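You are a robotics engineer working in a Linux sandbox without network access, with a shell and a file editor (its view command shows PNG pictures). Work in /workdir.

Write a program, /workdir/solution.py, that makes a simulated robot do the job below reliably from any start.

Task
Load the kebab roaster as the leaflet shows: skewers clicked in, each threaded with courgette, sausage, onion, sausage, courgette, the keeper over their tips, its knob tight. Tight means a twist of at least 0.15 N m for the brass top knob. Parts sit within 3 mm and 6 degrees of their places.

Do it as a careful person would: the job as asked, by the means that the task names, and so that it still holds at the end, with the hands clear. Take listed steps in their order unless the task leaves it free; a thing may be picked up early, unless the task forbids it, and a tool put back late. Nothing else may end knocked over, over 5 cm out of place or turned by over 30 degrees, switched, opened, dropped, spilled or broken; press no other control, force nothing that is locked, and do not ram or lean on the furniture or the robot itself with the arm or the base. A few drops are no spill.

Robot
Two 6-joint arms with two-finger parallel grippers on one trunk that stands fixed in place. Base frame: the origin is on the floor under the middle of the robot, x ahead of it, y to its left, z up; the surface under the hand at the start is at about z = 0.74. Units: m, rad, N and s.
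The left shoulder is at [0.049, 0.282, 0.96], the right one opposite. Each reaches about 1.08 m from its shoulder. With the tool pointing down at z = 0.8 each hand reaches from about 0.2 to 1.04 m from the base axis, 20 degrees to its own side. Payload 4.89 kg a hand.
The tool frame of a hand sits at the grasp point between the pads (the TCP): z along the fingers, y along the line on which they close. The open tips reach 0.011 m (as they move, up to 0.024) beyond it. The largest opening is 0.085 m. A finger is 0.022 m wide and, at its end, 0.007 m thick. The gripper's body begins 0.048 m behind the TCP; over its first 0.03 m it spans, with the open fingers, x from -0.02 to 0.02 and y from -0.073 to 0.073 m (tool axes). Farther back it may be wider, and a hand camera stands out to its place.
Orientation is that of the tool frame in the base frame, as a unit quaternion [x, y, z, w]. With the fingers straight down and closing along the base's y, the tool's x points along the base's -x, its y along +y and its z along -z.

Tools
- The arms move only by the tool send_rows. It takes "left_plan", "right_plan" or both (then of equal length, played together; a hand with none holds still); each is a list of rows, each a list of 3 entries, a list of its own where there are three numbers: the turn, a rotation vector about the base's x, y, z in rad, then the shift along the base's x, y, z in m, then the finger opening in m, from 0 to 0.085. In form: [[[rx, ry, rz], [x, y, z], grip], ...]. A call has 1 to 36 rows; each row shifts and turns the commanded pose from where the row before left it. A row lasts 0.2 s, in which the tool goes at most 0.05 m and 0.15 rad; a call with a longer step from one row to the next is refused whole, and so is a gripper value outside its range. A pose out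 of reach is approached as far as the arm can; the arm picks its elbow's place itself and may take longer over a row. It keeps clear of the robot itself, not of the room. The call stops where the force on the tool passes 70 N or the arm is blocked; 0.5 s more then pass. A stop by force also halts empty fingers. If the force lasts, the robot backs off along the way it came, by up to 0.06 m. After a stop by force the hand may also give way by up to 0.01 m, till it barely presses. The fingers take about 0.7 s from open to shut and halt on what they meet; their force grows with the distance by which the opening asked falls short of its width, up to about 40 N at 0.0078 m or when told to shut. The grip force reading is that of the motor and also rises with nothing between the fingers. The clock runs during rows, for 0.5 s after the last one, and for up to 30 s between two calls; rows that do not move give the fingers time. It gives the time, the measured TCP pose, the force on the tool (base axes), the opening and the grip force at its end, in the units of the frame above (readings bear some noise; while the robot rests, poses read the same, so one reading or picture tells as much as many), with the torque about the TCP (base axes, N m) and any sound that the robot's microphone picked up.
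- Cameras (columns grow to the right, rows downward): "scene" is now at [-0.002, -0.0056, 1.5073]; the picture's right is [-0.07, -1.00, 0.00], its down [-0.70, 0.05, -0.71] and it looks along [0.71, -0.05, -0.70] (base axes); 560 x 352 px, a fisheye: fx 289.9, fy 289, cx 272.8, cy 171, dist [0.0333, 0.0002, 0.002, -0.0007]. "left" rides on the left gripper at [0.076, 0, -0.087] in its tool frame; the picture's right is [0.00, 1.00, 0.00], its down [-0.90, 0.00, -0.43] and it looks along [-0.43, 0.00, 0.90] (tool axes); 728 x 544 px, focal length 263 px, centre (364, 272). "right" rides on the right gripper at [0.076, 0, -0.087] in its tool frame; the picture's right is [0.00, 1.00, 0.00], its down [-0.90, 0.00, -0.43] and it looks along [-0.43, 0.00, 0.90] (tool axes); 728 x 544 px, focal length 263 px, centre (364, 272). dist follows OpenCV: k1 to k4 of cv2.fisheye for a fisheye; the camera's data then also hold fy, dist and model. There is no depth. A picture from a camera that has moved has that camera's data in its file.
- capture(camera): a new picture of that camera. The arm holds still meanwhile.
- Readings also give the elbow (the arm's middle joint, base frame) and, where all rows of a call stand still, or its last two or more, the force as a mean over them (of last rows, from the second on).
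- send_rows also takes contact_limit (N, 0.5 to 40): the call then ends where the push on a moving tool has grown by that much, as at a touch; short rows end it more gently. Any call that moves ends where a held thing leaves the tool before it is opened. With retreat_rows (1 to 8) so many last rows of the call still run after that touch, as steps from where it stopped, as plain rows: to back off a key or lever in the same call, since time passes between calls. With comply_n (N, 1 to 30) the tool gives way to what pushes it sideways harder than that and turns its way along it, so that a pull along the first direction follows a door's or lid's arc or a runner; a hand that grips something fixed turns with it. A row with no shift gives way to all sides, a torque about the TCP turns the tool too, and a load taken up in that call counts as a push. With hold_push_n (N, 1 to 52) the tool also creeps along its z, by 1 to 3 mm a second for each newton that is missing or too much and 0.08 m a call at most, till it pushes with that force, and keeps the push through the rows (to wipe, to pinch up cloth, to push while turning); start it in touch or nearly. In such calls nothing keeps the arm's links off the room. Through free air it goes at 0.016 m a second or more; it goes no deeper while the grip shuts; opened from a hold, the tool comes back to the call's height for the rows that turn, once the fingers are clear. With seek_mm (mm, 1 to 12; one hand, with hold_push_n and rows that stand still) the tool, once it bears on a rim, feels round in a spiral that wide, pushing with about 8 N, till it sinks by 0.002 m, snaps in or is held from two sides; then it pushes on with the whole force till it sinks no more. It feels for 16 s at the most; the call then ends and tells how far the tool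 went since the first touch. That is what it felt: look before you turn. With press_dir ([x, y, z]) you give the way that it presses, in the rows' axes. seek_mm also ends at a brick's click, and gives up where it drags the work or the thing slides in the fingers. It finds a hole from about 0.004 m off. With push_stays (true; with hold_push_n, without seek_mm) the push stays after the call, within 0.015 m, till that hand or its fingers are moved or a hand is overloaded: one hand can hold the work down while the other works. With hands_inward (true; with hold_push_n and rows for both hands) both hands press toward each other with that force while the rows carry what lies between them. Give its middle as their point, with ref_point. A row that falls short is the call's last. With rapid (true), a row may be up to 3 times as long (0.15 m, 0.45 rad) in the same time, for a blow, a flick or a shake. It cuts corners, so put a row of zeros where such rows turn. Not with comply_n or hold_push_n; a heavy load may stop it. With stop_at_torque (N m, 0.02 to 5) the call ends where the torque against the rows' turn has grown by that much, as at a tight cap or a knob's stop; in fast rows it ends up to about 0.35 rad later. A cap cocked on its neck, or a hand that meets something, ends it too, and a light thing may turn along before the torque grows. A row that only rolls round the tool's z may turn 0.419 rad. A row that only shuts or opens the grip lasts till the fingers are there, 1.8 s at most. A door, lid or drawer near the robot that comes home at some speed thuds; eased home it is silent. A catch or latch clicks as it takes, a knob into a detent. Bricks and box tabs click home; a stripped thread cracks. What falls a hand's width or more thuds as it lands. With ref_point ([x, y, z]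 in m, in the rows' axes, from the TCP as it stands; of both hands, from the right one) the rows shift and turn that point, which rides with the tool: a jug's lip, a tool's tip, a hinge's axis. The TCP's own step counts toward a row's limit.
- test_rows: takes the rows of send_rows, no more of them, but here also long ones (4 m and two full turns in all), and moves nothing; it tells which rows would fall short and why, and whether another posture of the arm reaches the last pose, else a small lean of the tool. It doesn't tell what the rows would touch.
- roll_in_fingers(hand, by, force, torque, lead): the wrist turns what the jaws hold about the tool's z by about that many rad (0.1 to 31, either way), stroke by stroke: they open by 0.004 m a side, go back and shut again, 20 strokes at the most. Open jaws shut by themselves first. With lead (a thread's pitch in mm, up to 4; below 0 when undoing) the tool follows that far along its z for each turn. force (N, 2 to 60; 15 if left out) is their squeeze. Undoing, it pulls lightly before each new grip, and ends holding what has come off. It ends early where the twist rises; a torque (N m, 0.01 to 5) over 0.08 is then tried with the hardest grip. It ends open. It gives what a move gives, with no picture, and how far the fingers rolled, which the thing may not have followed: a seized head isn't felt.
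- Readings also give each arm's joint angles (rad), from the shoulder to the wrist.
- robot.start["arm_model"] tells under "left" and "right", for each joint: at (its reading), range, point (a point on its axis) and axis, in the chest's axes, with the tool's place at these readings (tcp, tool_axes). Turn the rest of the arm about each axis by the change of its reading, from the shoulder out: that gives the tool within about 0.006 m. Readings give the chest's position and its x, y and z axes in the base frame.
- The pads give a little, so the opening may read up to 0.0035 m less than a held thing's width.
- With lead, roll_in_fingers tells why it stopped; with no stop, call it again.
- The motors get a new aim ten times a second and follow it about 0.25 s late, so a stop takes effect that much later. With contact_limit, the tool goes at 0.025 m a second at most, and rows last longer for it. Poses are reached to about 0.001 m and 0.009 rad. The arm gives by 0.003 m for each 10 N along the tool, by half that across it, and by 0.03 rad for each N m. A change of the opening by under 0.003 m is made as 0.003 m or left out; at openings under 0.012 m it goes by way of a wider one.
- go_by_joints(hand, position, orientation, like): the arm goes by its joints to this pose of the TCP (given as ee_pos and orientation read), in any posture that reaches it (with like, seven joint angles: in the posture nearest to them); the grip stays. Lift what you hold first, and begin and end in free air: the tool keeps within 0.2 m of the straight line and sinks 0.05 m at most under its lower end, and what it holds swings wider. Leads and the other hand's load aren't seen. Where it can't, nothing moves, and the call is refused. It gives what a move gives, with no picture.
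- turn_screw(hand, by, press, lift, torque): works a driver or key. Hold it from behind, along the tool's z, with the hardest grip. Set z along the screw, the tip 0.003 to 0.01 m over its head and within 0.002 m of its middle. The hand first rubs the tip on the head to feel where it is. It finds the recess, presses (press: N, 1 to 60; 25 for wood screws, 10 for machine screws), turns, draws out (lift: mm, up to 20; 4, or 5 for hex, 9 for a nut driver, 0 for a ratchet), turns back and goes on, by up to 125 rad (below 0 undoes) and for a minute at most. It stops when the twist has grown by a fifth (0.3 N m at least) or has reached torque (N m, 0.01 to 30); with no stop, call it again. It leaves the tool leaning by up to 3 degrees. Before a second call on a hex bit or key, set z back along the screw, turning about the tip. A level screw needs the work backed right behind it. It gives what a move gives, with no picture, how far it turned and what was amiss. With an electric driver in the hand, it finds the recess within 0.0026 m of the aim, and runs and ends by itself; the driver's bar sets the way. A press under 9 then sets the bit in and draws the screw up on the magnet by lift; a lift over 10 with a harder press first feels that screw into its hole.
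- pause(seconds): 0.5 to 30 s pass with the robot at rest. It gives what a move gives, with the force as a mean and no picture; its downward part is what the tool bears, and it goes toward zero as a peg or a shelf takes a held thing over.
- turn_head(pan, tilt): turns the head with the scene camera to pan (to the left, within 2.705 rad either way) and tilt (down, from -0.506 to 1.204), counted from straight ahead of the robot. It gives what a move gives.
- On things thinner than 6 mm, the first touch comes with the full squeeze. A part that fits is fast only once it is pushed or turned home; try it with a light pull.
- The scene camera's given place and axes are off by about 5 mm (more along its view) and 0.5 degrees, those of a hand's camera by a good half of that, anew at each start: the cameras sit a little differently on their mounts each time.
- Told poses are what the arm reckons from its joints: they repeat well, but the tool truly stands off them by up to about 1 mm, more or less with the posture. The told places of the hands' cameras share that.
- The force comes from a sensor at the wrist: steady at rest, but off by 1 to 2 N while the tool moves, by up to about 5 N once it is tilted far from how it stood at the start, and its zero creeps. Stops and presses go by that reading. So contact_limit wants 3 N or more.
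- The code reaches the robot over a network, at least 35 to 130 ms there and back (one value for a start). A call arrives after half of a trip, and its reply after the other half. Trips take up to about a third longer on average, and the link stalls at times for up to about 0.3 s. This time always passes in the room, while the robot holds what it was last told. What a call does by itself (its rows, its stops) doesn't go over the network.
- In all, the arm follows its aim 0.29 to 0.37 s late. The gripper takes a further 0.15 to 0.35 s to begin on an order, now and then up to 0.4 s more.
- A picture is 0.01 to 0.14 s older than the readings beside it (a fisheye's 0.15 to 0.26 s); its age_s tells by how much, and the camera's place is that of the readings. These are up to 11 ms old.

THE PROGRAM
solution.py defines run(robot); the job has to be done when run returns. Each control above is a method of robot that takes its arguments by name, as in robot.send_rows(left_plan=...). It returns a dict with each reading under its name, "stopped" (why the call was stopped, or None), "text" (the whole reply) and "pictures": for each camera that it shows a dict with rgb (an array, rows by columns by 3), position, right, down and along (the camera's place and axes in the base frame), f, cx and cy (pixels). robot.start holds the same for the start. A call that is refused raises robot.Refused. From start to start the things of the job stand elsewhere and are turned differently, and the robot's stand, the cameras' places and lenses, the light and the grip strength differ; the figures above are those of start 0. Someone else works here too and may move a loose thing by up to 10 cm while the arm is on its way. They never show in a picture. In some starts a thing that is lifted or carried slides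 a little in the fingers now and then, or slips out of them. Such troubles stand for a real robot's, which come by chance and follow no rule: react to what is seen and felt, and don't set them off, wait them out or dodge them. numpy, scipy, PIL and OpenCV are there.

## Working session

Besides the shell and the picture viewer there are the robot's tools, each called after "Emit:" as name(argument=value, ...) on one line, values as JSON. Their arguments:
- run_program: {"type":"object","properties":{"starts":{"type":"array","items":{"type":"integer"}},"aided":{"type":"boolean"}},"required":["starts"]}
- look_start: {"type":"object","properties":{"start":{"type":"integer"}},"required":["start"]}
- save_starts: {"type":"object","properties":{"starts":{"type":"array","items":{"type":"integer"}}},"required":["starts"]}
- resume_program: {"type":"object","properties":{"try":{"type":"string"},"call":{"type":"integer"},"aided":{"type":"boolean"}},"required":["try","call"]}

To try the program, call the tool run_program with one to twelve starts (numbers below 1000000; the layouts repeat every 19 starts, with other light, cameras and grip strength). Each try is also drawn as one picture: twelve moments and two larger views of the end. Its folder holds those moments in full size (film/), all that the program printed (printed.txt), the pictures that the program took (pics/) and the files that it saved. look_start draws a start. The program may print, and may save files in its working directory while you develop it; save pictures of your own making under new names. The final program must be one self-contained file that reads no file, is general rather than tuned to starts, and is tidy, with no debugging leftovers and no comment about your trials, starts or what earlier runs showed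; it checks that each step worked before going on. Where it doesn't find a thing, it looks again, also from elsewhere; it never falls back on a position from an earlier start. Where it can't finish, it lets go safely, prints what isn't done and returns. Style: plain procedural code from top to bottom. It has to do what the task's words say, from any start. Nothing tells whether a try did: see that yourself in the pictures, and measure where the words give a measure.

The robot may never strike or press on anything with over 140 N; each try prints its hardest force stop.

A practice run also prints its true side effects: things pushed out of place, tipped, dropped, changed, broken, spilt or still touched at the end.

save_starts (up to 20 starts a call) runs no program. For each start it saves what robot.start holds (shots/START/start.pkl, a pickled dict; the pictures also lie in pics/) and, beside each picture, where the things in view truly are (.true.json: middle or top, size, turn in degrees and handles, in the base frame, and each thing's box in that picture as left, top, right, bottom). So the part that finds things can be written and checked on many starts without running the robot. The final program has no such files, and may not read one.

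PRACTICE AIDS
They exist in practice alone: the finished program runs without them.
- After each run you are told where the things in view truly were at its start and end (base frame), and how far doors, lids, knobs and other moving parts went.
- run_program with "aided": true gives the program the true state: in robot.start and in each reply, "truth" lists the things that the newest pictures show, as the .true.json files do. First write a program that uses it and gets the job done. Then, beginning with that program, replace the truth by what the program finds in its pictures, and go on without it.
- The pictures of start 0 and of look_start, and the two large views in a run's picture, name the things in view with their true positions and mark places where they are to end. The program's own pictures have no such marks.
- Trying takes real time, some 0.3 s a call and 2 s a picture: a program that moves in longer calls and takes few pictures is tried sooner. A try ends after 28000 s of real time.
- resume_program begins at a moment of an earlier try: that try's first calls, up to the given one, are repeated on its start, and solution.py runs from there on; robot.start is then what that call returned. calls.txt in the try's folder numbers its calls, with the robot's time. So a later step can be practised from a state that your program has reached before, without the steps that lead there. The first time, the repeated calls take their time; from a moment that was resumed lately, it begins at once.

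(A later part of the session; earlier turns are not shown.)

```bash
cd /workdir && ls runs && wc -l src/*.py solution.py && cat src/p7_job.py
```

```text
002_start0
003_start0
003_start19
004_start0
005_start0
006_start0
007_start0
008_start1
008_start13
008_start14
008_start17
008_start2
008_start3
008_start4
008_start8
009_start0
010_start0
011_start0
   351 src/p1_core.py
   165 src/p2_fit.py
    75 src/p3_room.py
   195 src/p4_find.py
   204 src/p5_plan.py
   162 src/p6_look.py
   257 src/p7_job.py
  1497 solution.py
  2906 total


# ---------------------------------------------------------------- handling

SKEWER_SEAT, HUB_HEIGHT, THREAD_LEAD, KNOB_TORQUE = 0.012, 0.0145, 1.0, 0.25
STRAIGHT = (0, -8, 8, -16, 16)
SLANTED = [slant * sign for slant in (0, 15, 30, 40, 45, 50, 60, 75, 90, 105, 120, 130, 135, 140, 150, 165, 180) for sign in (1, -1)][1:-1]
UPRIGHT, LYING = (0, 11), (79, 106)


def holding(hand, kind):
    width = SHAPES[kind]["width"]
    return 0.6 * width < opening(hand) < width + 0.004 and state["reply"][hand + "_grip_force"] > 3


def pick_up(hand, thing, hold, play):
    kind, width = thing["kind"], SHAPES[thing["kind"]]["width"]
    travel(hand, backed_off(kind, compose(thing["pose"], invert(hold))), width + play)
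    view = look(hand)
    thing["failures"] += 1
    gone = gone_from([view], place_of(thing), 0.13)
    if gone and thing["failures"] == 1:
        raise Failed(f"the {gone[0]['kind']} is not where it was")
    grasp = compose(thing["pose"], invert(hold))
    if not settle(hand, backed_off(kind, grasp), tolerance=0.001):
        raise Failed(f"the {kind} is out of reach")
    move_by(hand, grasp[0] - backed_off(kind, grasp)[0], step=0.005, contact_limit=5)
    if np.linalg.norm(tool_pose(hand)[0] - grasp[0]) > 0.005:
        raise Failed(f"the fingers met something by the {kind}")
    if not refit([look(hand)], thing) and thing["failures"] <= 2:
        raise Failed(f"the {kind} is not between the fingers")
    error = (compose(thing["pose"], invert(hold))[0] - tool_pose(hand)[0]) * [1, 1, 0]
    if np.linalg.norm(error) > 0.0012:
        move_by(hand, error)
    hold = compose(invert(tool_pose(hand)), thing["pose"])
    set_grip(hand, width - 0.0045 if kind in FOOD else 0)
    if not holding(hand, kind):
        raise Failed(f"the {kind} was not caught")
    hold = hold[0], turn(-np.cross(hold[1][:, 2], [0, 1, 0]) * hold[1][1, 2]) @ hold[1]
    state["load"], state["hold"] = thing, shifted(hold, -middle_of(kind, hold) * [0, 1, 0])
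    thing["failures"] -= 1


def let_go(hand):
    set_grip(hand, SHAPES[state["load"]["kind"]]["width"] + 0.01)
    state["load"] = None


def empty_holders():
    """The holders that have no skewer in them, as berths."""
    places = [compose(invert(state["roaster"]), holder["pose"])[0] for holder in loose("holder")
              if all(gap(holder["pose"][0], skewer["pose"][0]) > 0.005 or skewer is state["load"] for skewer in loose("skewer"))]
    return [dict(kind="skewer", place=at_height(place, 0), entry=HOLDER_HEIGHT, caught=HOLDER_HEIGHT - 0.005, seat=IN_HOLDER[2])
            for place in places]


def set_down(hand, tilt_ranges):
    """Put the held thing on a free spot of the board, upright if that can be done; a skewer into a holder."""
    thing, points = state["load"], obstacles(state["load"])
    if thing["kind"] == "skewer" and empty_holders():
        bring_in(hand, empty_holders())
        let_go(hand)
        return
    kind, shape, spots = thing["kind"], SHAPES[thing["kind"]], free_spots(points)
    poses = [best_spot(hand, kind, state["hold"], points, spots, tilts)[1] for tilts in tilt_ranges]
    pose = next((pose for pose in poses if pose), None)
    if pose is None:
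        raise Failed(f"there is no place to put the {kind} down")
    travel(hand, shifted(pose, 0.03 * UP))
    refit_load(look(hand))
    points = skin(shape, thing["pose"])
    boxes = hand_boxes(shape["width"] + 0.01, shape["width"])
    move_by(hand, -min((points[:, 2] - ground(points)).min(), floor_gap(boxes, tool_pose(hand)) - 0.002) * UP,
            step=0.004, contact_limit=4)
    thing.update(pose=right_way_up(kind, compose(tool_pose(hand), state["hold"])), inspected=False)
    let_go(hand)
    move_by(hand, 0.04 * UP, step=0.02)
    inspect(thing)


def foot_height(hand):
    return compose(tool_pose(hand), state["hold"])[0][2] - state["roaster"][0][2]


def line_up(hand, berth, spin, aside):
    """Look at the held thing and the roaster, and bring the one just over its berth on the other."""
    for _ in range(4):
        view = look(hand)
        refit_load(view)
        refit_roaster(view)
        goal = shifted(compose(berth_pose(berth, berth["entry"] + HOVER), spin), aside)
        if berth_cost(hand, berth, spin, state["hold"], obstacles(state["load"])) == np.inf:
            raise Failed(f"the {berth['kind']} sits badly in the hand")
        p, R = compose(invert(goal), state["load"]["pose"])
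        if not settle(hand, compose(goal, invert(state["hold"])), state["hold"][0]):
            raise Failed(f"the hand was stopped over the {berth['kind']}'s place")
        if np.linalg.norm(p) < 0.005 and Rotation.from_matrix(R).magnitude() < 0.08:
            return


def lower_in(hand, berth, spin):
    """Lower the held thing into its berth under a force guard, trying a little to the side where it catches."""
    for aside in [np.zeros(3)] * 2 + [0.0015 * heading(angle) for angle in (0, 2.1, 4.2)]:
        line_up(hand, berth, spin, aside)
        lowest = release_height(berth, state["hold"])
        if move_by(hand, (max(berth["entry"] - 0.008, lowest) - foot_height(hand)) * UP, step=0.002, contact_limit=4):
            move_by(hand, (lowest - foot_height(hand)) * UP, step=0.005, contact_limit=5)
        if not holding(hand, berth["kind"]):
            raise Failed(f"the {berth['kind']} left the hand")
        if foot_height(hand) < berth["caught"]:
            return
        move_by(hand, (berth["entry"] + HOVER - foot_height(hand)) * UP, step=0.01)
    raise Failed(f"the {berth['kind']} would not go in")


def click_in(hand):
    """Press the skewer home with the palm."""
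    for _ in range(2):
        state["heard"] = []
        rest(hand, 10, hold_push_n=50, press_dir=[0, 0, -1])
        rest(hand, 4, hold_push_n=2, press_dir=[0, 0, -1])
        if any("snap" in sound or "click" in sound for sound in state["heard"]):
            return
    raise Failed("the skewer did not click in")


def screw_on(hand):
    """Run the knob down its thread and tighten it."""
    for _ in range(6):
        reply = state["robot"].roll_in_fingers(hand=hand, by=31, force=20, torque=KNOB_TORQUE, lead=THREAD_LEAD)
        take_reply(hand, reply)
        print(" ", reply["text"], foot_height(hand))
        if "twist" in reply["text"]:
            return
    raise Failed("the knob did not come tight")


def bring_in(hand, berths):
    """Carry the held thing to one of the berths and lower it in. Gives the berth."""
    thing = state["load"]
    cost, berth, spin = best_berth(hand, thing["kind"], state["hold"], obstacles(thing), berths)
    if cost == np.inf:
        raise Failed(f"the {thing['kind']} sits badly in the hand")
    travel(hand, compose(compose(berth_pose(berth, berth["entry"] + HOVER), spin), invert(state["hold"])))
    lower_in(hand, berth, spin)
    thing["pose"] = compose(berth_pose(berth, berth["seat"]), spin)
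    return berth


def put_in(hand, berths):
    thing, kind = state["load"], state["load"]["kind"]
    berth = bring_in(hand, berths)
    if kind == "skewer":
        click_in(hand)
    if kind == "knob":
        screw_on(hand)
    let_go(hand)
    thing["fitted"] = True
    top = state["roaster"][0][2] + max(berth["entry"], berth["seat"] + SHAPES[kind]["solids"][:, 4].max())
    move_by(hand, (top + 0.032 - tool_pose(hand)[0][2]) * UP, step=0.025)
    rest(hand)
    if not is_in_place([look(hand)], thing):
        forget(thing)
        raise Failed(f"the {kind} is not in its place")
    berths[:] = [other for other in berths if other is not berth]


def is_in_place(views, thing):
    shape, others = SHAPES[thing["kind"]], blockers(views, place_of(thing), thing)
    pose = fit_pose(views, shape, thing["pose"], [0.001, 0.001, 0.001, 0.02, 0.02, 0.02], (3, 2, 1.5), others)
    return scores(views, shape, pose, others)[0] > 0.2


def carry_one(kind, berths):
    """Bring a thing of this kind into a berth; failing that, to where and how it is easier to take."""
    for height in (0.2, 0.14):
        if not loose(kind):
            search([kind], state["aim"][state["hand"]][0], height=height)
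    if not loose(kind):
        raise Stuck(f"no {kind} was found")
    for thing in loose(kind):
        if not thing["inspected"] and (kind == "knob" or kind in FOOD and (tilt_of(thing["pose"]) > 0.07 or thing["failures"])):
            inspect(thing)
    plan = plan_pick(loose(kind), STRAIGHT[:1] if kind == "knob" else STRAIGHT, best_berth, berths)
    if plan:
        pick_up(*plan)
        put_in(plan[0], berths)
        return
    spots = free_spots(obstacles())
    for tilts in (UPRIGHT, LYING):
        plan = plan_pick(loose(kind), SLANTED, best_spot, spots, tilts)
        if plan:
            pick_up(*plan)
            set_down(plan[0], (UPRIGHT, LYING))
            return
    raise Failed(f"no {kind} can be gripped")


def recover():
    """After a mishap: put down what is still held, and look the place over."""
    hand, load = state["hand"], state["load"]
    place = tool_pose(hand)[0]
    if load and holding(hand, load["kind"]):
        set_down(hand, (UPRIGHT, LYING, (0, 180)))
    elif load:
        forget(load)
        let_go(hand)
    elif not opening(hand) > state["grip"][hand] - 0.002 or state["grip"][hand] < 0.02:
        set_grip(hand, opening(hand) + 0.012)
    take_stock(look_round(place, 0.2), place)
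    search(NEEDED, place, 0.3)


def fill(kind, places, entry, caught, seat):
    """Put a thing of this kind at each of the places on the roaster.

    Its foot meets the place at the height entry, has gone in once it is below caught, and ends at seat.
    """
    berths = [dict(kind=kind, place=place, entry=entry, caught=caught, seat=seat) for place in places]
    troubled = False
    for _ in range(16):
        try:
            if troubled:
                recover()
            troubled = False
            carry_one(kind, berths)
        except Failed as reason:
            print(f"Trying again: {reason}.")
            troubled = True
        if not berths:
            return
    raise Stuck(f"{len(berths)} of the {kind} places are still empty")


def steps():
    tip, seat, axis = SKEWER_SEAT + SKEWER_LENGTH, SKEWER_SEAT + COLLAR_HIGH, [np.zeros(3)]
    yield "skewer", SOCKETS, SOCKET_TOP, SOCKET_TOP - 0.0035, SKEWER_SEAT
    for kind in LAYERS:
        yield kind, SOCKETS, tip, tip - 0.015, seat
        seat += SHAPES[kind]["height"]
    yield "keeper", axis, STUD_TOP, tip - 0.003, POST_SHOULDER
    yield "knob", axis, STUD_TOP, STUD_TOP + 0.003, STUD_TOP - 0.005


def run(robot):
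    begin(robot)
    todo = list(steps())
    try:
        survey()
        search(NEEDED, state["aim"][state["hand"]][0])
        while todo:
            fill(*todo[0])
            todo.pop(0)
        print("The roaster is loaded and its knob is tight.")
    except (Failed, Stuck) as reason:
        print(f"Stopped: {reason}. Not done: {', '.join(step[0] for step in todo)}.")
    travel(state["hand"], parking(state["hand"]))
```

```bash
cd /workdir && cat src/p1_core.py dev/hook.py dev/build.py
```

```text
"""Load the kebab roaster: skewers, five layers of food, keeper, knob.

The hand cameras are calibrated on the roaster and the fingers. Each part is found by fitting its
outline to the edges in the pictures, looked at again in the hand, and set in place under a force guard.
"""
from itertools import product

import cv2
import numpy as np
from scipy.spatial.distance import cdist
from scipy.spatial.transform import Rotation

UP = np.array([0.0, 0.0, 1.0])
SAME = np.zeros(3), np.eye(3)
SIDE = {"left": 1, "right": -1}

# The arms and hands (m).
SHOULDER = {hand: np.array([0.06, 0.42 * side, 0.96]) for hand, side in SIDE.items()}
UPPER_ARM, FOREARM, ARM_OFFSET, WRIST_LINK, TOOL_LENGTH = 0.425, 0.392, 0.134, 0.1, 0.242
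WIDE = 0.085
PALM = 0.045
CAMERA_PLACE = np.array([0.076, 0.0, -0.087])
CAMERA_AXES = np.array([[0, -0.90286, -0.42993], [1, 0, 0], [0, -0.42993, 0.90286]])

# What is known of the robot and the room; filled in as the job goes on.
state = {}


class Failed(Exception):
    """A step did not work, but may be tried again."""


class Stuck(Exception):
    """The job can't go on."""


# ---------------------------------------------------------------- geometry

def unit(v):
    v = np.asarray(v, float)
    return v / np.maximum(np.linalg.norm(v, axis=-1, keepdims=True), 1e-12)


def turn(vector):
    return Rotation.from_rotvec(vector).as_matrix()


def heading(angle):
    return np.array([np.cos(angle), np.sin(angle), 0.0])


def bearing(v):
    return np.arctan2(v[1], v[0])


def wrap(angle, period=2 * np.pi):
    return (angle + period / 2) % period - period / 2


def at_height(p, z):
    return np.array([p[0], p[1], z])


def gap(p, q):
    """Distance in plan."""
    return np.hypot(p[0] - q[0], p[1] - q[1])


def lean_of(axis):
    """The rotation vector that tips the vertical onto the axis."""
    return unit(np.cross(UP, axis)) * np.arccos(np.clip(axis[2], -1, 1))


def tool_axes(yaw=0.0, lean=(0, 0, 0)):
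    """Fingers down, turned by yaw (the camera looks that way), then tipped by lean."""
    return turn(lean) @ turn(yaw * UP) @ np.diag([-1.0, 1.0, -1.0])


def pitched(yaw, pitch):
    """Fingers tipped by pitch toward the way that the camera looks."""
    return tool_axes(yaw, -pitch * heading(yaw + np.pi / 2))


def yaw_and_lean(R):
    lean = lean_of(-R[:, 2])
    return bearing(-turn(-lean) @ R[:, 0]), lean


def compose(a, b):
    """Poses are pairs of a place and a rotation matrix."""
    return a[0] + a[1] @ b[0], a[1] @ b[1]


def invert(a):
    return -a[1].T @ a[0], a[1].T


def shifted(pose, by):
    return pose[0] + by, pose[1]


def tilt_of(pose):
    return np.arccos(np.clip(pose[1][2, 2], -1, 1))


# ---------------------------------------------------------------- the arm's shape and reach

def finger_reach(opening):
    """How far the fingertips stand beyond the TCP; they swing on parallel links."""
    return 0.024 - 0.057 + np.sqrt(0.057 ** 2 - (opening / 2 - 0.006) ** 2)


def hand_boxes(opening, closed=None):
    """The hand as boxes (low and high corners, tool axes), swept from one opening to the other."""
    closed = opening if closed is None else closed
    a, b, tip = closed / 2, opening / 2, finger_reach(closed)
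    knuckle = tip - 0.038
    boxes = [[-0.02, -0.043, -0.1, 0.02, 0.043, -PALM], [-0.04, -0.04, -0.2, 0.04, 0.04, -0.095],
             [-0.058, -0.02, -0.127, -0.03, 0.02, -0.08], [0.06, -0.022, -0.124, 0.104, 0.022, -0.077],
             [0.03, -0.018, -0.127, 0.07, 0.018, -0.1]]
    for box in ([-0.011, a, knuckle, 0.011, b + 0.0075, tip],
                [-0.011, a, knuckle, 0.011, b + 0.014, tip - 0.005],
                [-0.017, a, knuckle - 0.016, 0.017, b + 0.034, knuckle],
                [-0.02, min(a, 0.016), -0.095, 0.02, 0.077, knuckle - 0.014]):
        boxes += [box, [box[0], -box[4], box[2], box[3], -box[1], box[5]]]
    return np.reshape(boxes, (-1, 2, 3))


def box_points(boxes, pose, count=2):
    """A lattice of points in each of the boxes."""
    shares = np.indices((count,) * 3).reshape(3, -1).T / (count - 1)
    return pose[0] + (boxes[:, :1] + shares * (boxes[:, 1:] - boxes[:, :1])).reshape(-1, 3) @ pose[1].T


def arm_points(hand, pose):
    """Points along the forearm and wrist, or None where the arm can't take the pose."""
    p, R = pose
    wrist = p - TOOL_LENGTH * R[:, 2]
    out = wrist - SHOULDER[hand]
    if gap(wrist, SHOULDER[hand]) < 0.25:
        return None
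    plane = bearing(out) + SIDE[hand] * np.arcsin(ARM_OFFSET / np.hypot(out[0], out[1]))
    ahead, across = heading(plane), heading(plane + np.pi / 2)
    link = np.cross(R[:, 2], across)
    if np.linalg.norm(link) < 0.3:
        return None
    link = unit(link)
    bend = wrist - WRIST_LINK * link
    span = np.array([(bend - SHOULDER[hand]) @ ahead, bend[2] - SHOULDER[hand][2]])
    length = np.linalg.norm(span)
    roll = np.arctan2(R[:, 1] @ link, -R[:, 0] @ link)
    if not 0.2 < length < UPPER_ARM + FOREARM - 0.005 or abs(roll) > 2.9:
        return None
    rise = bearing(span) + np.arccos((length ** 2 + UPPER_ARM ** 2 - FOREARM ** 2) / (2 * length * UPPER_ARM))
    elbow = SHOULDER[hand] + UPPER_ARM * (np.cos(rise) * ahead + np.sin(rise) * UP)
    end = bend + SIDE[hand] * ARM_OFFSET * across
    return np.vstack([np.linspace(elbow, end, 6), np.linspace(end, bend, 3)[1:], wrist, wrist - 0.03 * R[:, 2]])


# ---------------------------------------------------------------- moving

def read_pose(hand):
    reply = state["reply"]
    return np.array(reply[hand + "_ee_pos"]), Rotation.from_quat(reply[hand + "_orientation"]).as_matrix()


def tool_pose(hand):
    """The tool's pose, squared with the place of its camera at the last picture."""
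    return shifted(read_pose(hand), state["bias"][hand])


def force(hand):
    return np.array(state["reply"][hand + "_wrist_force"])


def opening(hand):
    return state["reply"][hand + "_opening"]


def blend(a, b, count):
    """So many poses from a to b, turning the way round that doesn't pass the wrist's stop."""
    (yaw0, lean0), (yaw1, lean1) = yaw_and_lean(a[1]), yaw_and_lean(b[1])
    if abs(wrap(yaw1 - yaw0)) < 0.3:
        yaw1 = yaw0 + wrap(yaw1 - yaw0)
    return [(a[0] + t * (b[0] - a[0]), tool_axes(yaw0 + t * (yaw1 - yaw0), lean0 + t * (lean1 - lean0)))
            for t in np.arange(1, count + 1) / count]


def swing(a, b):
    """How far the tool turns on its way from a to b."""
    way = Rotation.from_matrix([R for p, R in [a, *blend(a, b, 4)]])
    return 4 * (way[1:] * way[:-1].inv()).magnitude().max()


def take_reply(hand, reply):
    """Note the readings and sounds. The aim follows the tool wherever the two have parted."""
    state["reply"] = reply
    state["heard"] += [line for line in reply["text"].splitlines() if line.startswith("heard")]
    cut_short = bool(reply["stopped"]) or "out of reach" in reply["text"]
    p, R = compose(invert(state["aim"][hand]), read_pose(hand))
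    if cut_short or np.linalg.norm(p) > 0.003 or Rotation.from_matrix(R).magnitude() > 0.025:
        state["aim"][hand] = read_pose(hand)
    return not cut_short


def send(hand, poses, **options):
    """Play the poses as rows. Tells whether they were played to the end."""
    steps = [[Rotation.from_matrix(b[1] @ a[1].T).as_rotvec().tolist(), (b[0] - a[0]).tolist(), state["grip"][hand]]
             for a, b in zip([state["aim"][hand], *poses], poses)]
    for first in range(0, len(steps), 36):
        state["aim"][hand] = poses[first:first + 36][-1]
        if not take_reply(hand, state["robot"].send_rows(**{hand + "_plan": steps[first:first + 36]}, **options)):
            return False
    return True


def move(hand, *stations, step=0.04, angle=0.13, **options):
    """Move through the stations in straight lines. Tells whether the tool got there."""
    poses = [state["aim"][hand]]
    for station in stations:
        rows = max(np.linalg.norm(station[0] - poses[-1][0]) / step, swing(poses[-1], station) / angle, 1)
        poses += blend(poses[-1], station, int(np.ceil(rows - 1e-6)))
    return send(hand, poses[1:], **options)


def move_by(hand, shift, **options):
    return move(hand, shifted(state["aim"][hand], shift), **options)


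def rest(hand, rows=2, **options):
    return send(hand, [state["aim"][hand]] * rows, **options)


def set_grip(hand, width):
    state["grip"][hand] = float(np.clip(width, 0, WIDE))
    rest(hand, 1)


def settle(hand, pose, point=np.zeros(3), tolerance=0.0006):
    """Bring a point that rides with the tool to where it is in the given pose, by the readings."""
    target = pose[0] + pose[1] @ point
    aim = shifted(pose, -state["bias"][hand])
    for attempt in range(4):
        if not move(hand, aim, step=0.015, angle=0.08):
            return False
        p, R = tool_pose(hand)
        error = target - p - R @ point
        if np.linalg.norm(error * [1, 1, 0.5]) < tolerance:
            break
        aim = shifted(aim, (0.8 if attempt == 0 else 0.6) * error)
    return True


# ---------------------------------------------------------------- cameras

def look(hand):
    """A view from a hand's camera."""
    picture = state["robot"].capture(camera=hand)["pictures"][hand]
    R = np.column_stack([picture["right"], picture["down"], picture["along"]]) @ CAMERA_AXES.T
    tool = picture["position"] - R @ CAMERA_PLACE + state["offset"][hand], R
    state["bias"][hand] = tool[0] - read_pose(hand)[0]
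    view = dict(hand=hand, rgb=picture["rgb"], tool=tool, opening=opening(hand), f=picture["f"],
                middle=np.array([picture["cx"], picture["cy"]]) - 0.5)
    return develop(mounted(view, state["mount"][hand]))


def mounted(view, error):
    """The view with its camera's pose, given the shift and turn of the camera on its mount."""
    eye, axes = compose(view["tool"], (CAMERA_PLACE + error[:3], turn(error[3:6]) @ CAMERA_AXES))
    return dict(view, eye=eye, axes=axes)


def develop(view):
    """Add the smoothed picture, its tints (log red/green, log blue/green) and its edges (strength at twice the angle)."""
    logs = np.log(cv2.GaussianBlur(view["rgb"].astype(np.float32), (0, 0), 0.7) + 12)
    image = cv2.GaussianBlur(16 * np.sqrt(view["rgb"].astype(np.float32) + 4), (0, 0), 0.7)
    du, dv = (cv2.Sobel(image, -1, *way, scale=1 / 8) for way in ((1, 0), (0, 1)))
    energy = (du * du + dv * dv).sum(2)
    grain = 3.0 + 2.5 * np.sqrt(np.median(energy))
    field = np.dstack([(du * du - dv * dv).sum(2), 2 * (du * dv).sum(2)]) / (energy + grain ** 2)[..., None]
    boxes = hand_boxes(view["opening"])[[0, *range(5, 13)]] + [[-0.0005], [0.0005]]
    return dict(view, image=image, tints=logs[..., [0, 2]] - logs[..., 1:2], field=field, grain=grain, hand_boxes=boxes)


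def project(view, points):
    local = (points - view["eye"]) @ view["axes"]
    return view["middle"] + view["f"] * local[..., :2] / np.maximum(local[..., 2:], 1e-3)


def on_level(view, pixels, z):
    """Where the rays through the pixels meet the height z."""
    flat = (np.asarray(pixels) - view["middle"]) / view["f"]
    rays = flat @ view["axes"][:, :2].T + view["axes"][:, 2]
    return view["eye"] + rays * (z - view["eye"][2]) / np.minimum(rays[..., 2:], -1e-3)


def sample(image, pixels, how=cv2.INTER_LINEAR):
    """The image's values at the pixels (any array of them); zero outside the image."""
    flat = np.clip(np.reshape(pixels, (-1, 2)), -9, 9999).astype(np.float32)
    padded = np.resize(flat, ((len(flat) + 999) // 1000, 1000, 2))
    values = cv2.remap(image, padded, None, how).reshape(-1, *image.shape[2:])
    return values[:len(flat)].reshape(*np.shape(pixels)[:-1], *image.shape[2:])


def in_sight(view, points):
    """Which points lie in the picture and not behind the hand."""
    rays = points - view["eye"]
    seen = (abs(project(view, points) - view["middle"]) < view["middle"] - 4).all(1) & (rays @ view["axes"][:, 2] > 0.02)
    low = seen & (rays @ view["axes"][:, 1] > 0)
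    p, R = view["tool"]
    crossings = (view["hand_boxes"][:, :, None] - (view["eye"] - p) @ R) / (rays[low] @ R + 1e-9)
    seen[low] = (crossings.min(1).max(2) > np.minimum(crossings.max(1).min(2), 1)).all(0)
    return seen


def plan_grid(middle, half, cell, z):
    """A level grid of points, rows along x and columns along y."""
    x, y = np.meshgrid(np.arange(-half[0], half[0], cell), np.arange(-half[1], half[1], cell), indexing="ij")
    return np.stack([middle[0] + x, middle[1] + y, np.full_like(x, z)], -1)


def begin(robot):
    state.update(robot=robot, reply=robot.start, heard=[], grip={hand: WIDE for hand in SIDE},
                 things=[], hand=None, load=None, hold=None, mount={hand: np.zeros(6) for hand in SIDE})
    state["aim"] = {hand: read_pose(hand) for hand in SIDE}
    state["bias"] = {hand: np.zeros(3) for hand in SIDE}
    state["offset"] = {hand: np.zeros(3) for hand in SIDE}


def parking(hand):
    return np.array([0.42, 0.47 * SIDE[hand], 1.06]), tool_axes()


def spot_roaster():
    """The roaster's rough place: a dark disc on a light ground, in the scene camera's picture."""
    grid = plan_grid((0.75, 0), (0.4, 0.5), 0.004, 0.765)
    radius = np.linalg.norm(plan_grid((0, 0), (0.108, 0.11), 0.004, 0), axis=2)
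    around, inside = (radius > 0.092) & (radius < 0.105), (radius > 0.05) & (radius < 0.083)
    for pan, tilt in ((0, 0.78), (0.3, 0.7), (-0.3, 0.7)):
        state["reply"] = state["robot"].turn_head(pan=pan, tilt=tilt)
        state["robot"].pause(seconds=0.5)
        picture = state["robot"].capture(camera="scene")["pictures"]["scene"]
        local = (grid - picture["position"]) @ np.column_stack([picture["right"], picture["down"], picture["along"]])
        off_axis = np.arccos(unit(local)[..., 2:])
        bent = off_axis * np.polyval([*picture["dist"][::-1], 1], off_axis ** 2)
        pixels = unit(local[..., :2]) * bent * [picture["f"], picture["fy"]] + [picture["cx"], picture["cy"]]
        light = np.log(sample(picture["rgb"], pixels).mean(2) + 30)
        score = cv2.filter2D(light, -1, around / around.sum() - inside / inside.sum())
        if score.max() > 0.5:
            return grid[np.unravel_index(score.argmax(), score.shape)]
    raise Stuck("the roaster was not found")


# ======== development hooks
import pickle, traceback, copy, sys, time, base64
np.set_printoptions(precision=4, suppress=True, linewidth=200)
LOG, SNAPS, CALLS = [], {}, [0]
RESUME = None
T_MAX, MISHAPS = 1300, 2
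TRACE, _print = [], print
def print(*a, end='\n'): TRACE.append(' '.join(map(str, a)) + end)
def now(): return '[%3d %5.0fs v%d]' % (CALLS[0], state['reply']['time_s'], len(LOG) - 1)
def desc(pose):
    y, l = yaw_and_lean(pose[1]); return '(%.4f %.4f %.4f yaw %.0f lean %.0f)' % (*pose[0], np.degrees(y), np.degrees(np.linalg.norm(l)))
def mm(v): return np.round(1000 * np.asarray(v), 1)
def snap(): return copy.deepcopy({k: v for k, v in state.items() if k not in ('robot', 'reply')})
class Proxy:
    def __init__(self, robot): self._r = robot; self.start = robot.start; self.Refused = robot.Refused
    def __getattr__(self, name):
        def call(**kw):
            CALLS[0] += 1
            if state.get('reply') and state['reply']['time_s'] > T_MAX or LAST.get('mishaps', 0) > MISHAPS: raise SystemError('dev limit')
            r = getattr(self._r, name)(**kw)
            heard = [l for l in r['text'].splitlines() if l.startswith('heard')]
            hand = state.get('hand') or 'left'
            if r.get('stopped') or heard or 'out of reach' in r['text'] or 'hold_push_n' in kw:
                print('   [%3d]' % CALLS[0], name, {k: v for k, v in kw.items() if 'plan' not in k}, str(r.get('stopped'))[:130], heard, 'REACH' if 'out of reach' in r['text'] else '',
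                      'z %.4f' % r[hand + '_ee_pos'][2], 'F', r[hand + '_wrist_force'])
            return r
        return call
_look = look
def look(hand):
    v = _look(hand)
    f = sys._getframe(1); names = []
    while f and len(names) < 4: names.append(f.f_code.co_name); f = f.f_back
    d = {k: v[k] for k in ('hand', 'tool', 'opening', 'f', 'middle', 'eye', 'axes')}
    d['png'] = cv2.imencode('.png', v['rgb'])[1]; d['tag'] = '<'.join(names); d['time'] = state['reply']['time_s']
    d['read'] = read_pose(hand); d['id'] = len(LOG); v['id'] = len(LOG); d['state'] = snap(); d['call'] = CALLS[0]
    LOG.append(d)
    return v
def traced(name, before=None, after=None):
    inner = globals()[name]
    def outer(*a, **kw):
        memo = before(*a, **kw) if before else None
        out = inner(*a, **kw)
        if after: after(memo, out, *a, **kw)
        return out
    globals()[name] = outer
LAST = {}
traced('scores', after=lambda m, out, *a, **kw: LAST.update(score=out.max()))
traced('edge_scores', after=lambda m, out, *a, **kw: LAST.update(edge=max(LAST.get('edge', 0), out.max()), last=out.max()))
def _b(kind, berths):
    SNAPS[CALLS[0]] = (snap(), kind, copy.deepcopy(berths)); print(now(), 'CARRY', kind, len(berths), 'cpu %.0f' % time.process_time())
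traced('carry_one', _b)
traced('pick_up', lambda hand, thing, hold, play: print(now(), ' pick', hand, desc(compose(thing['pose'], invert(hold))), 'tilt %.0f' % np.degrees(tilt_of(thing['pose'])), 'play', play),
       lambda m, o, hand, *a: print(now(), ' held open %.4f grip %.1f' % (opening(hand), state['reply'][hand + '_grip_force']), 'F', force(hand)))
def _a(m, out, views, thing):
    d = place_of(thing) - m
    if not out or np.linalg.norm(d) > 0.0015 or LAST['last'] < 0.4: print(now(), '   refit', thing['kind'], place_of(thing).round(3), out, 'edge %.2f' % LAST['last'], 'moved', mm(d))
traced('refit', lambda views, thing: place_of(thing), _a)
def _a(m, out, view):
    k = state['load']['kind']; h = state['hold']
    print(now(), '   load', 'edge %.2f' % LAST['edge'], 'slid', mm(middle_of(k, h) - middle_of(k, m)), 'turned', np.degrees(Rotation.from_matrix(h[1] @ m[1].T).as_rotvec()).round(1), end='')
    if 'line_up' not in LOG[-1]['tag']: print()
traced('refit_load', lambda view: (LAST.update(edge=0), state['hold'])[1], _a)
traced('refit_roaster', lambda view: state['roaster'], lambda m, o, view: print(' | roaster %.2f' % LAST['score'], mm(state['roaster'][0] - m[0])[:2]))
traced('lower_in', after=lambda m, o, hand, berth, spin: print(now(), ' lowered', desc(tool_pose(hand)), 'foot %.4f' % foot_height(hand), 'F', force(hand)))
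traced('is_in_place', after=lambda m, out, views, thing: print(now(), ' in place', thing['kind'], out, '%.2f' % LAST['score']))
traced('inspect', after=lambda m, o, thing: print(now(), ' inspected', thing['kind'], place_of(thing), 'tilt %.0f' % np.degrees(tilt_of(thing['pose']))))
traced('set_down', lambda *a: print(now(), ' set down'))
traced('recover', lambda *a: (LAST.update(mishaps=LAST.get('mishaps', 0) + 1), print(now(), 'RECOVER')))
traced('lose', lambda thing: print(now(), '  lost', thing['kind'], place_of(thing)))
traced('find_things', lambda views: list(state['things']), lambda m, o, views: print(now(), '  found', [(t['kind'], place_of(t).round(3).tolist(), round(np.degrees(tilt_of(t['pose'])))) for t in state['things'] if not any(t is u for u in m)] if m else '', 'missing', {k: missing(k) for k in NEEDED if missing(k)}))
traced('survey', after=lambda *a: print(now(), 'roaster', state['roaster'][0], 'offset', mm(state['offset']['left'])))
_run = run
def run(robot):
    try:
        if RESUME:
            call, (saved, kind, berths), index = pickle.loads(base64.b64decode(RESUME))
            begin(Proxy(robot)); state.update(saved); CALLS[0] = call
            todo = list(steps())[index:]; todo[0] = (kind, [b['place'] for b in berths], *todo[0][2:])
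            globals().update(steps=lambda: todo, survey=lambda: None, begin=lambda r: None, park_both=lambda: None)
        _run(Proxy(robot))
    except Exception:
        print(traceback.format_exc()[-900:])
    finally:
        print(now(), 'END cpu %.0f' % time.process_time())
        pickle.dump((LOG, SNAPS), open('log.pkl', 'wb'))
        open('trace.txt', 'w').write(''.join(TRACE)); _print(''.join(l for l in TRACE if l[:1] not in '[ ' or ' END ' in l)[-700:])
"""build.py [final | RUN CALL]"""
import sys, glob, pickle, base64
src=''.join(open(f).read() for f in sorted(glob.glob('/workdir/src/p*.py')))
if sys.argv[1:]!=['final']:
    hook=open('/workdir/dev/hook.py').read()
    if len(sys.argv)>2:
        L,S=pickle.load(open(f'/workdir/runs/{sys.argv[1]}/log.pkl','rb')); c=int(sys.argv[2])
        done=sum(t['fitted'] for t in S[c][0]['things']); index=done//3 if done<18 else done-12
        hook=hook.replace('RESUME = None','RESUME = %r'%base64.b64encode(pickle.dumps((c,S[c],index))))
    src+=hook
open('/workdir/solution.py','w').write(src); compile(src,'s','exec'); print(len(src.splitlines()),'lines')
```

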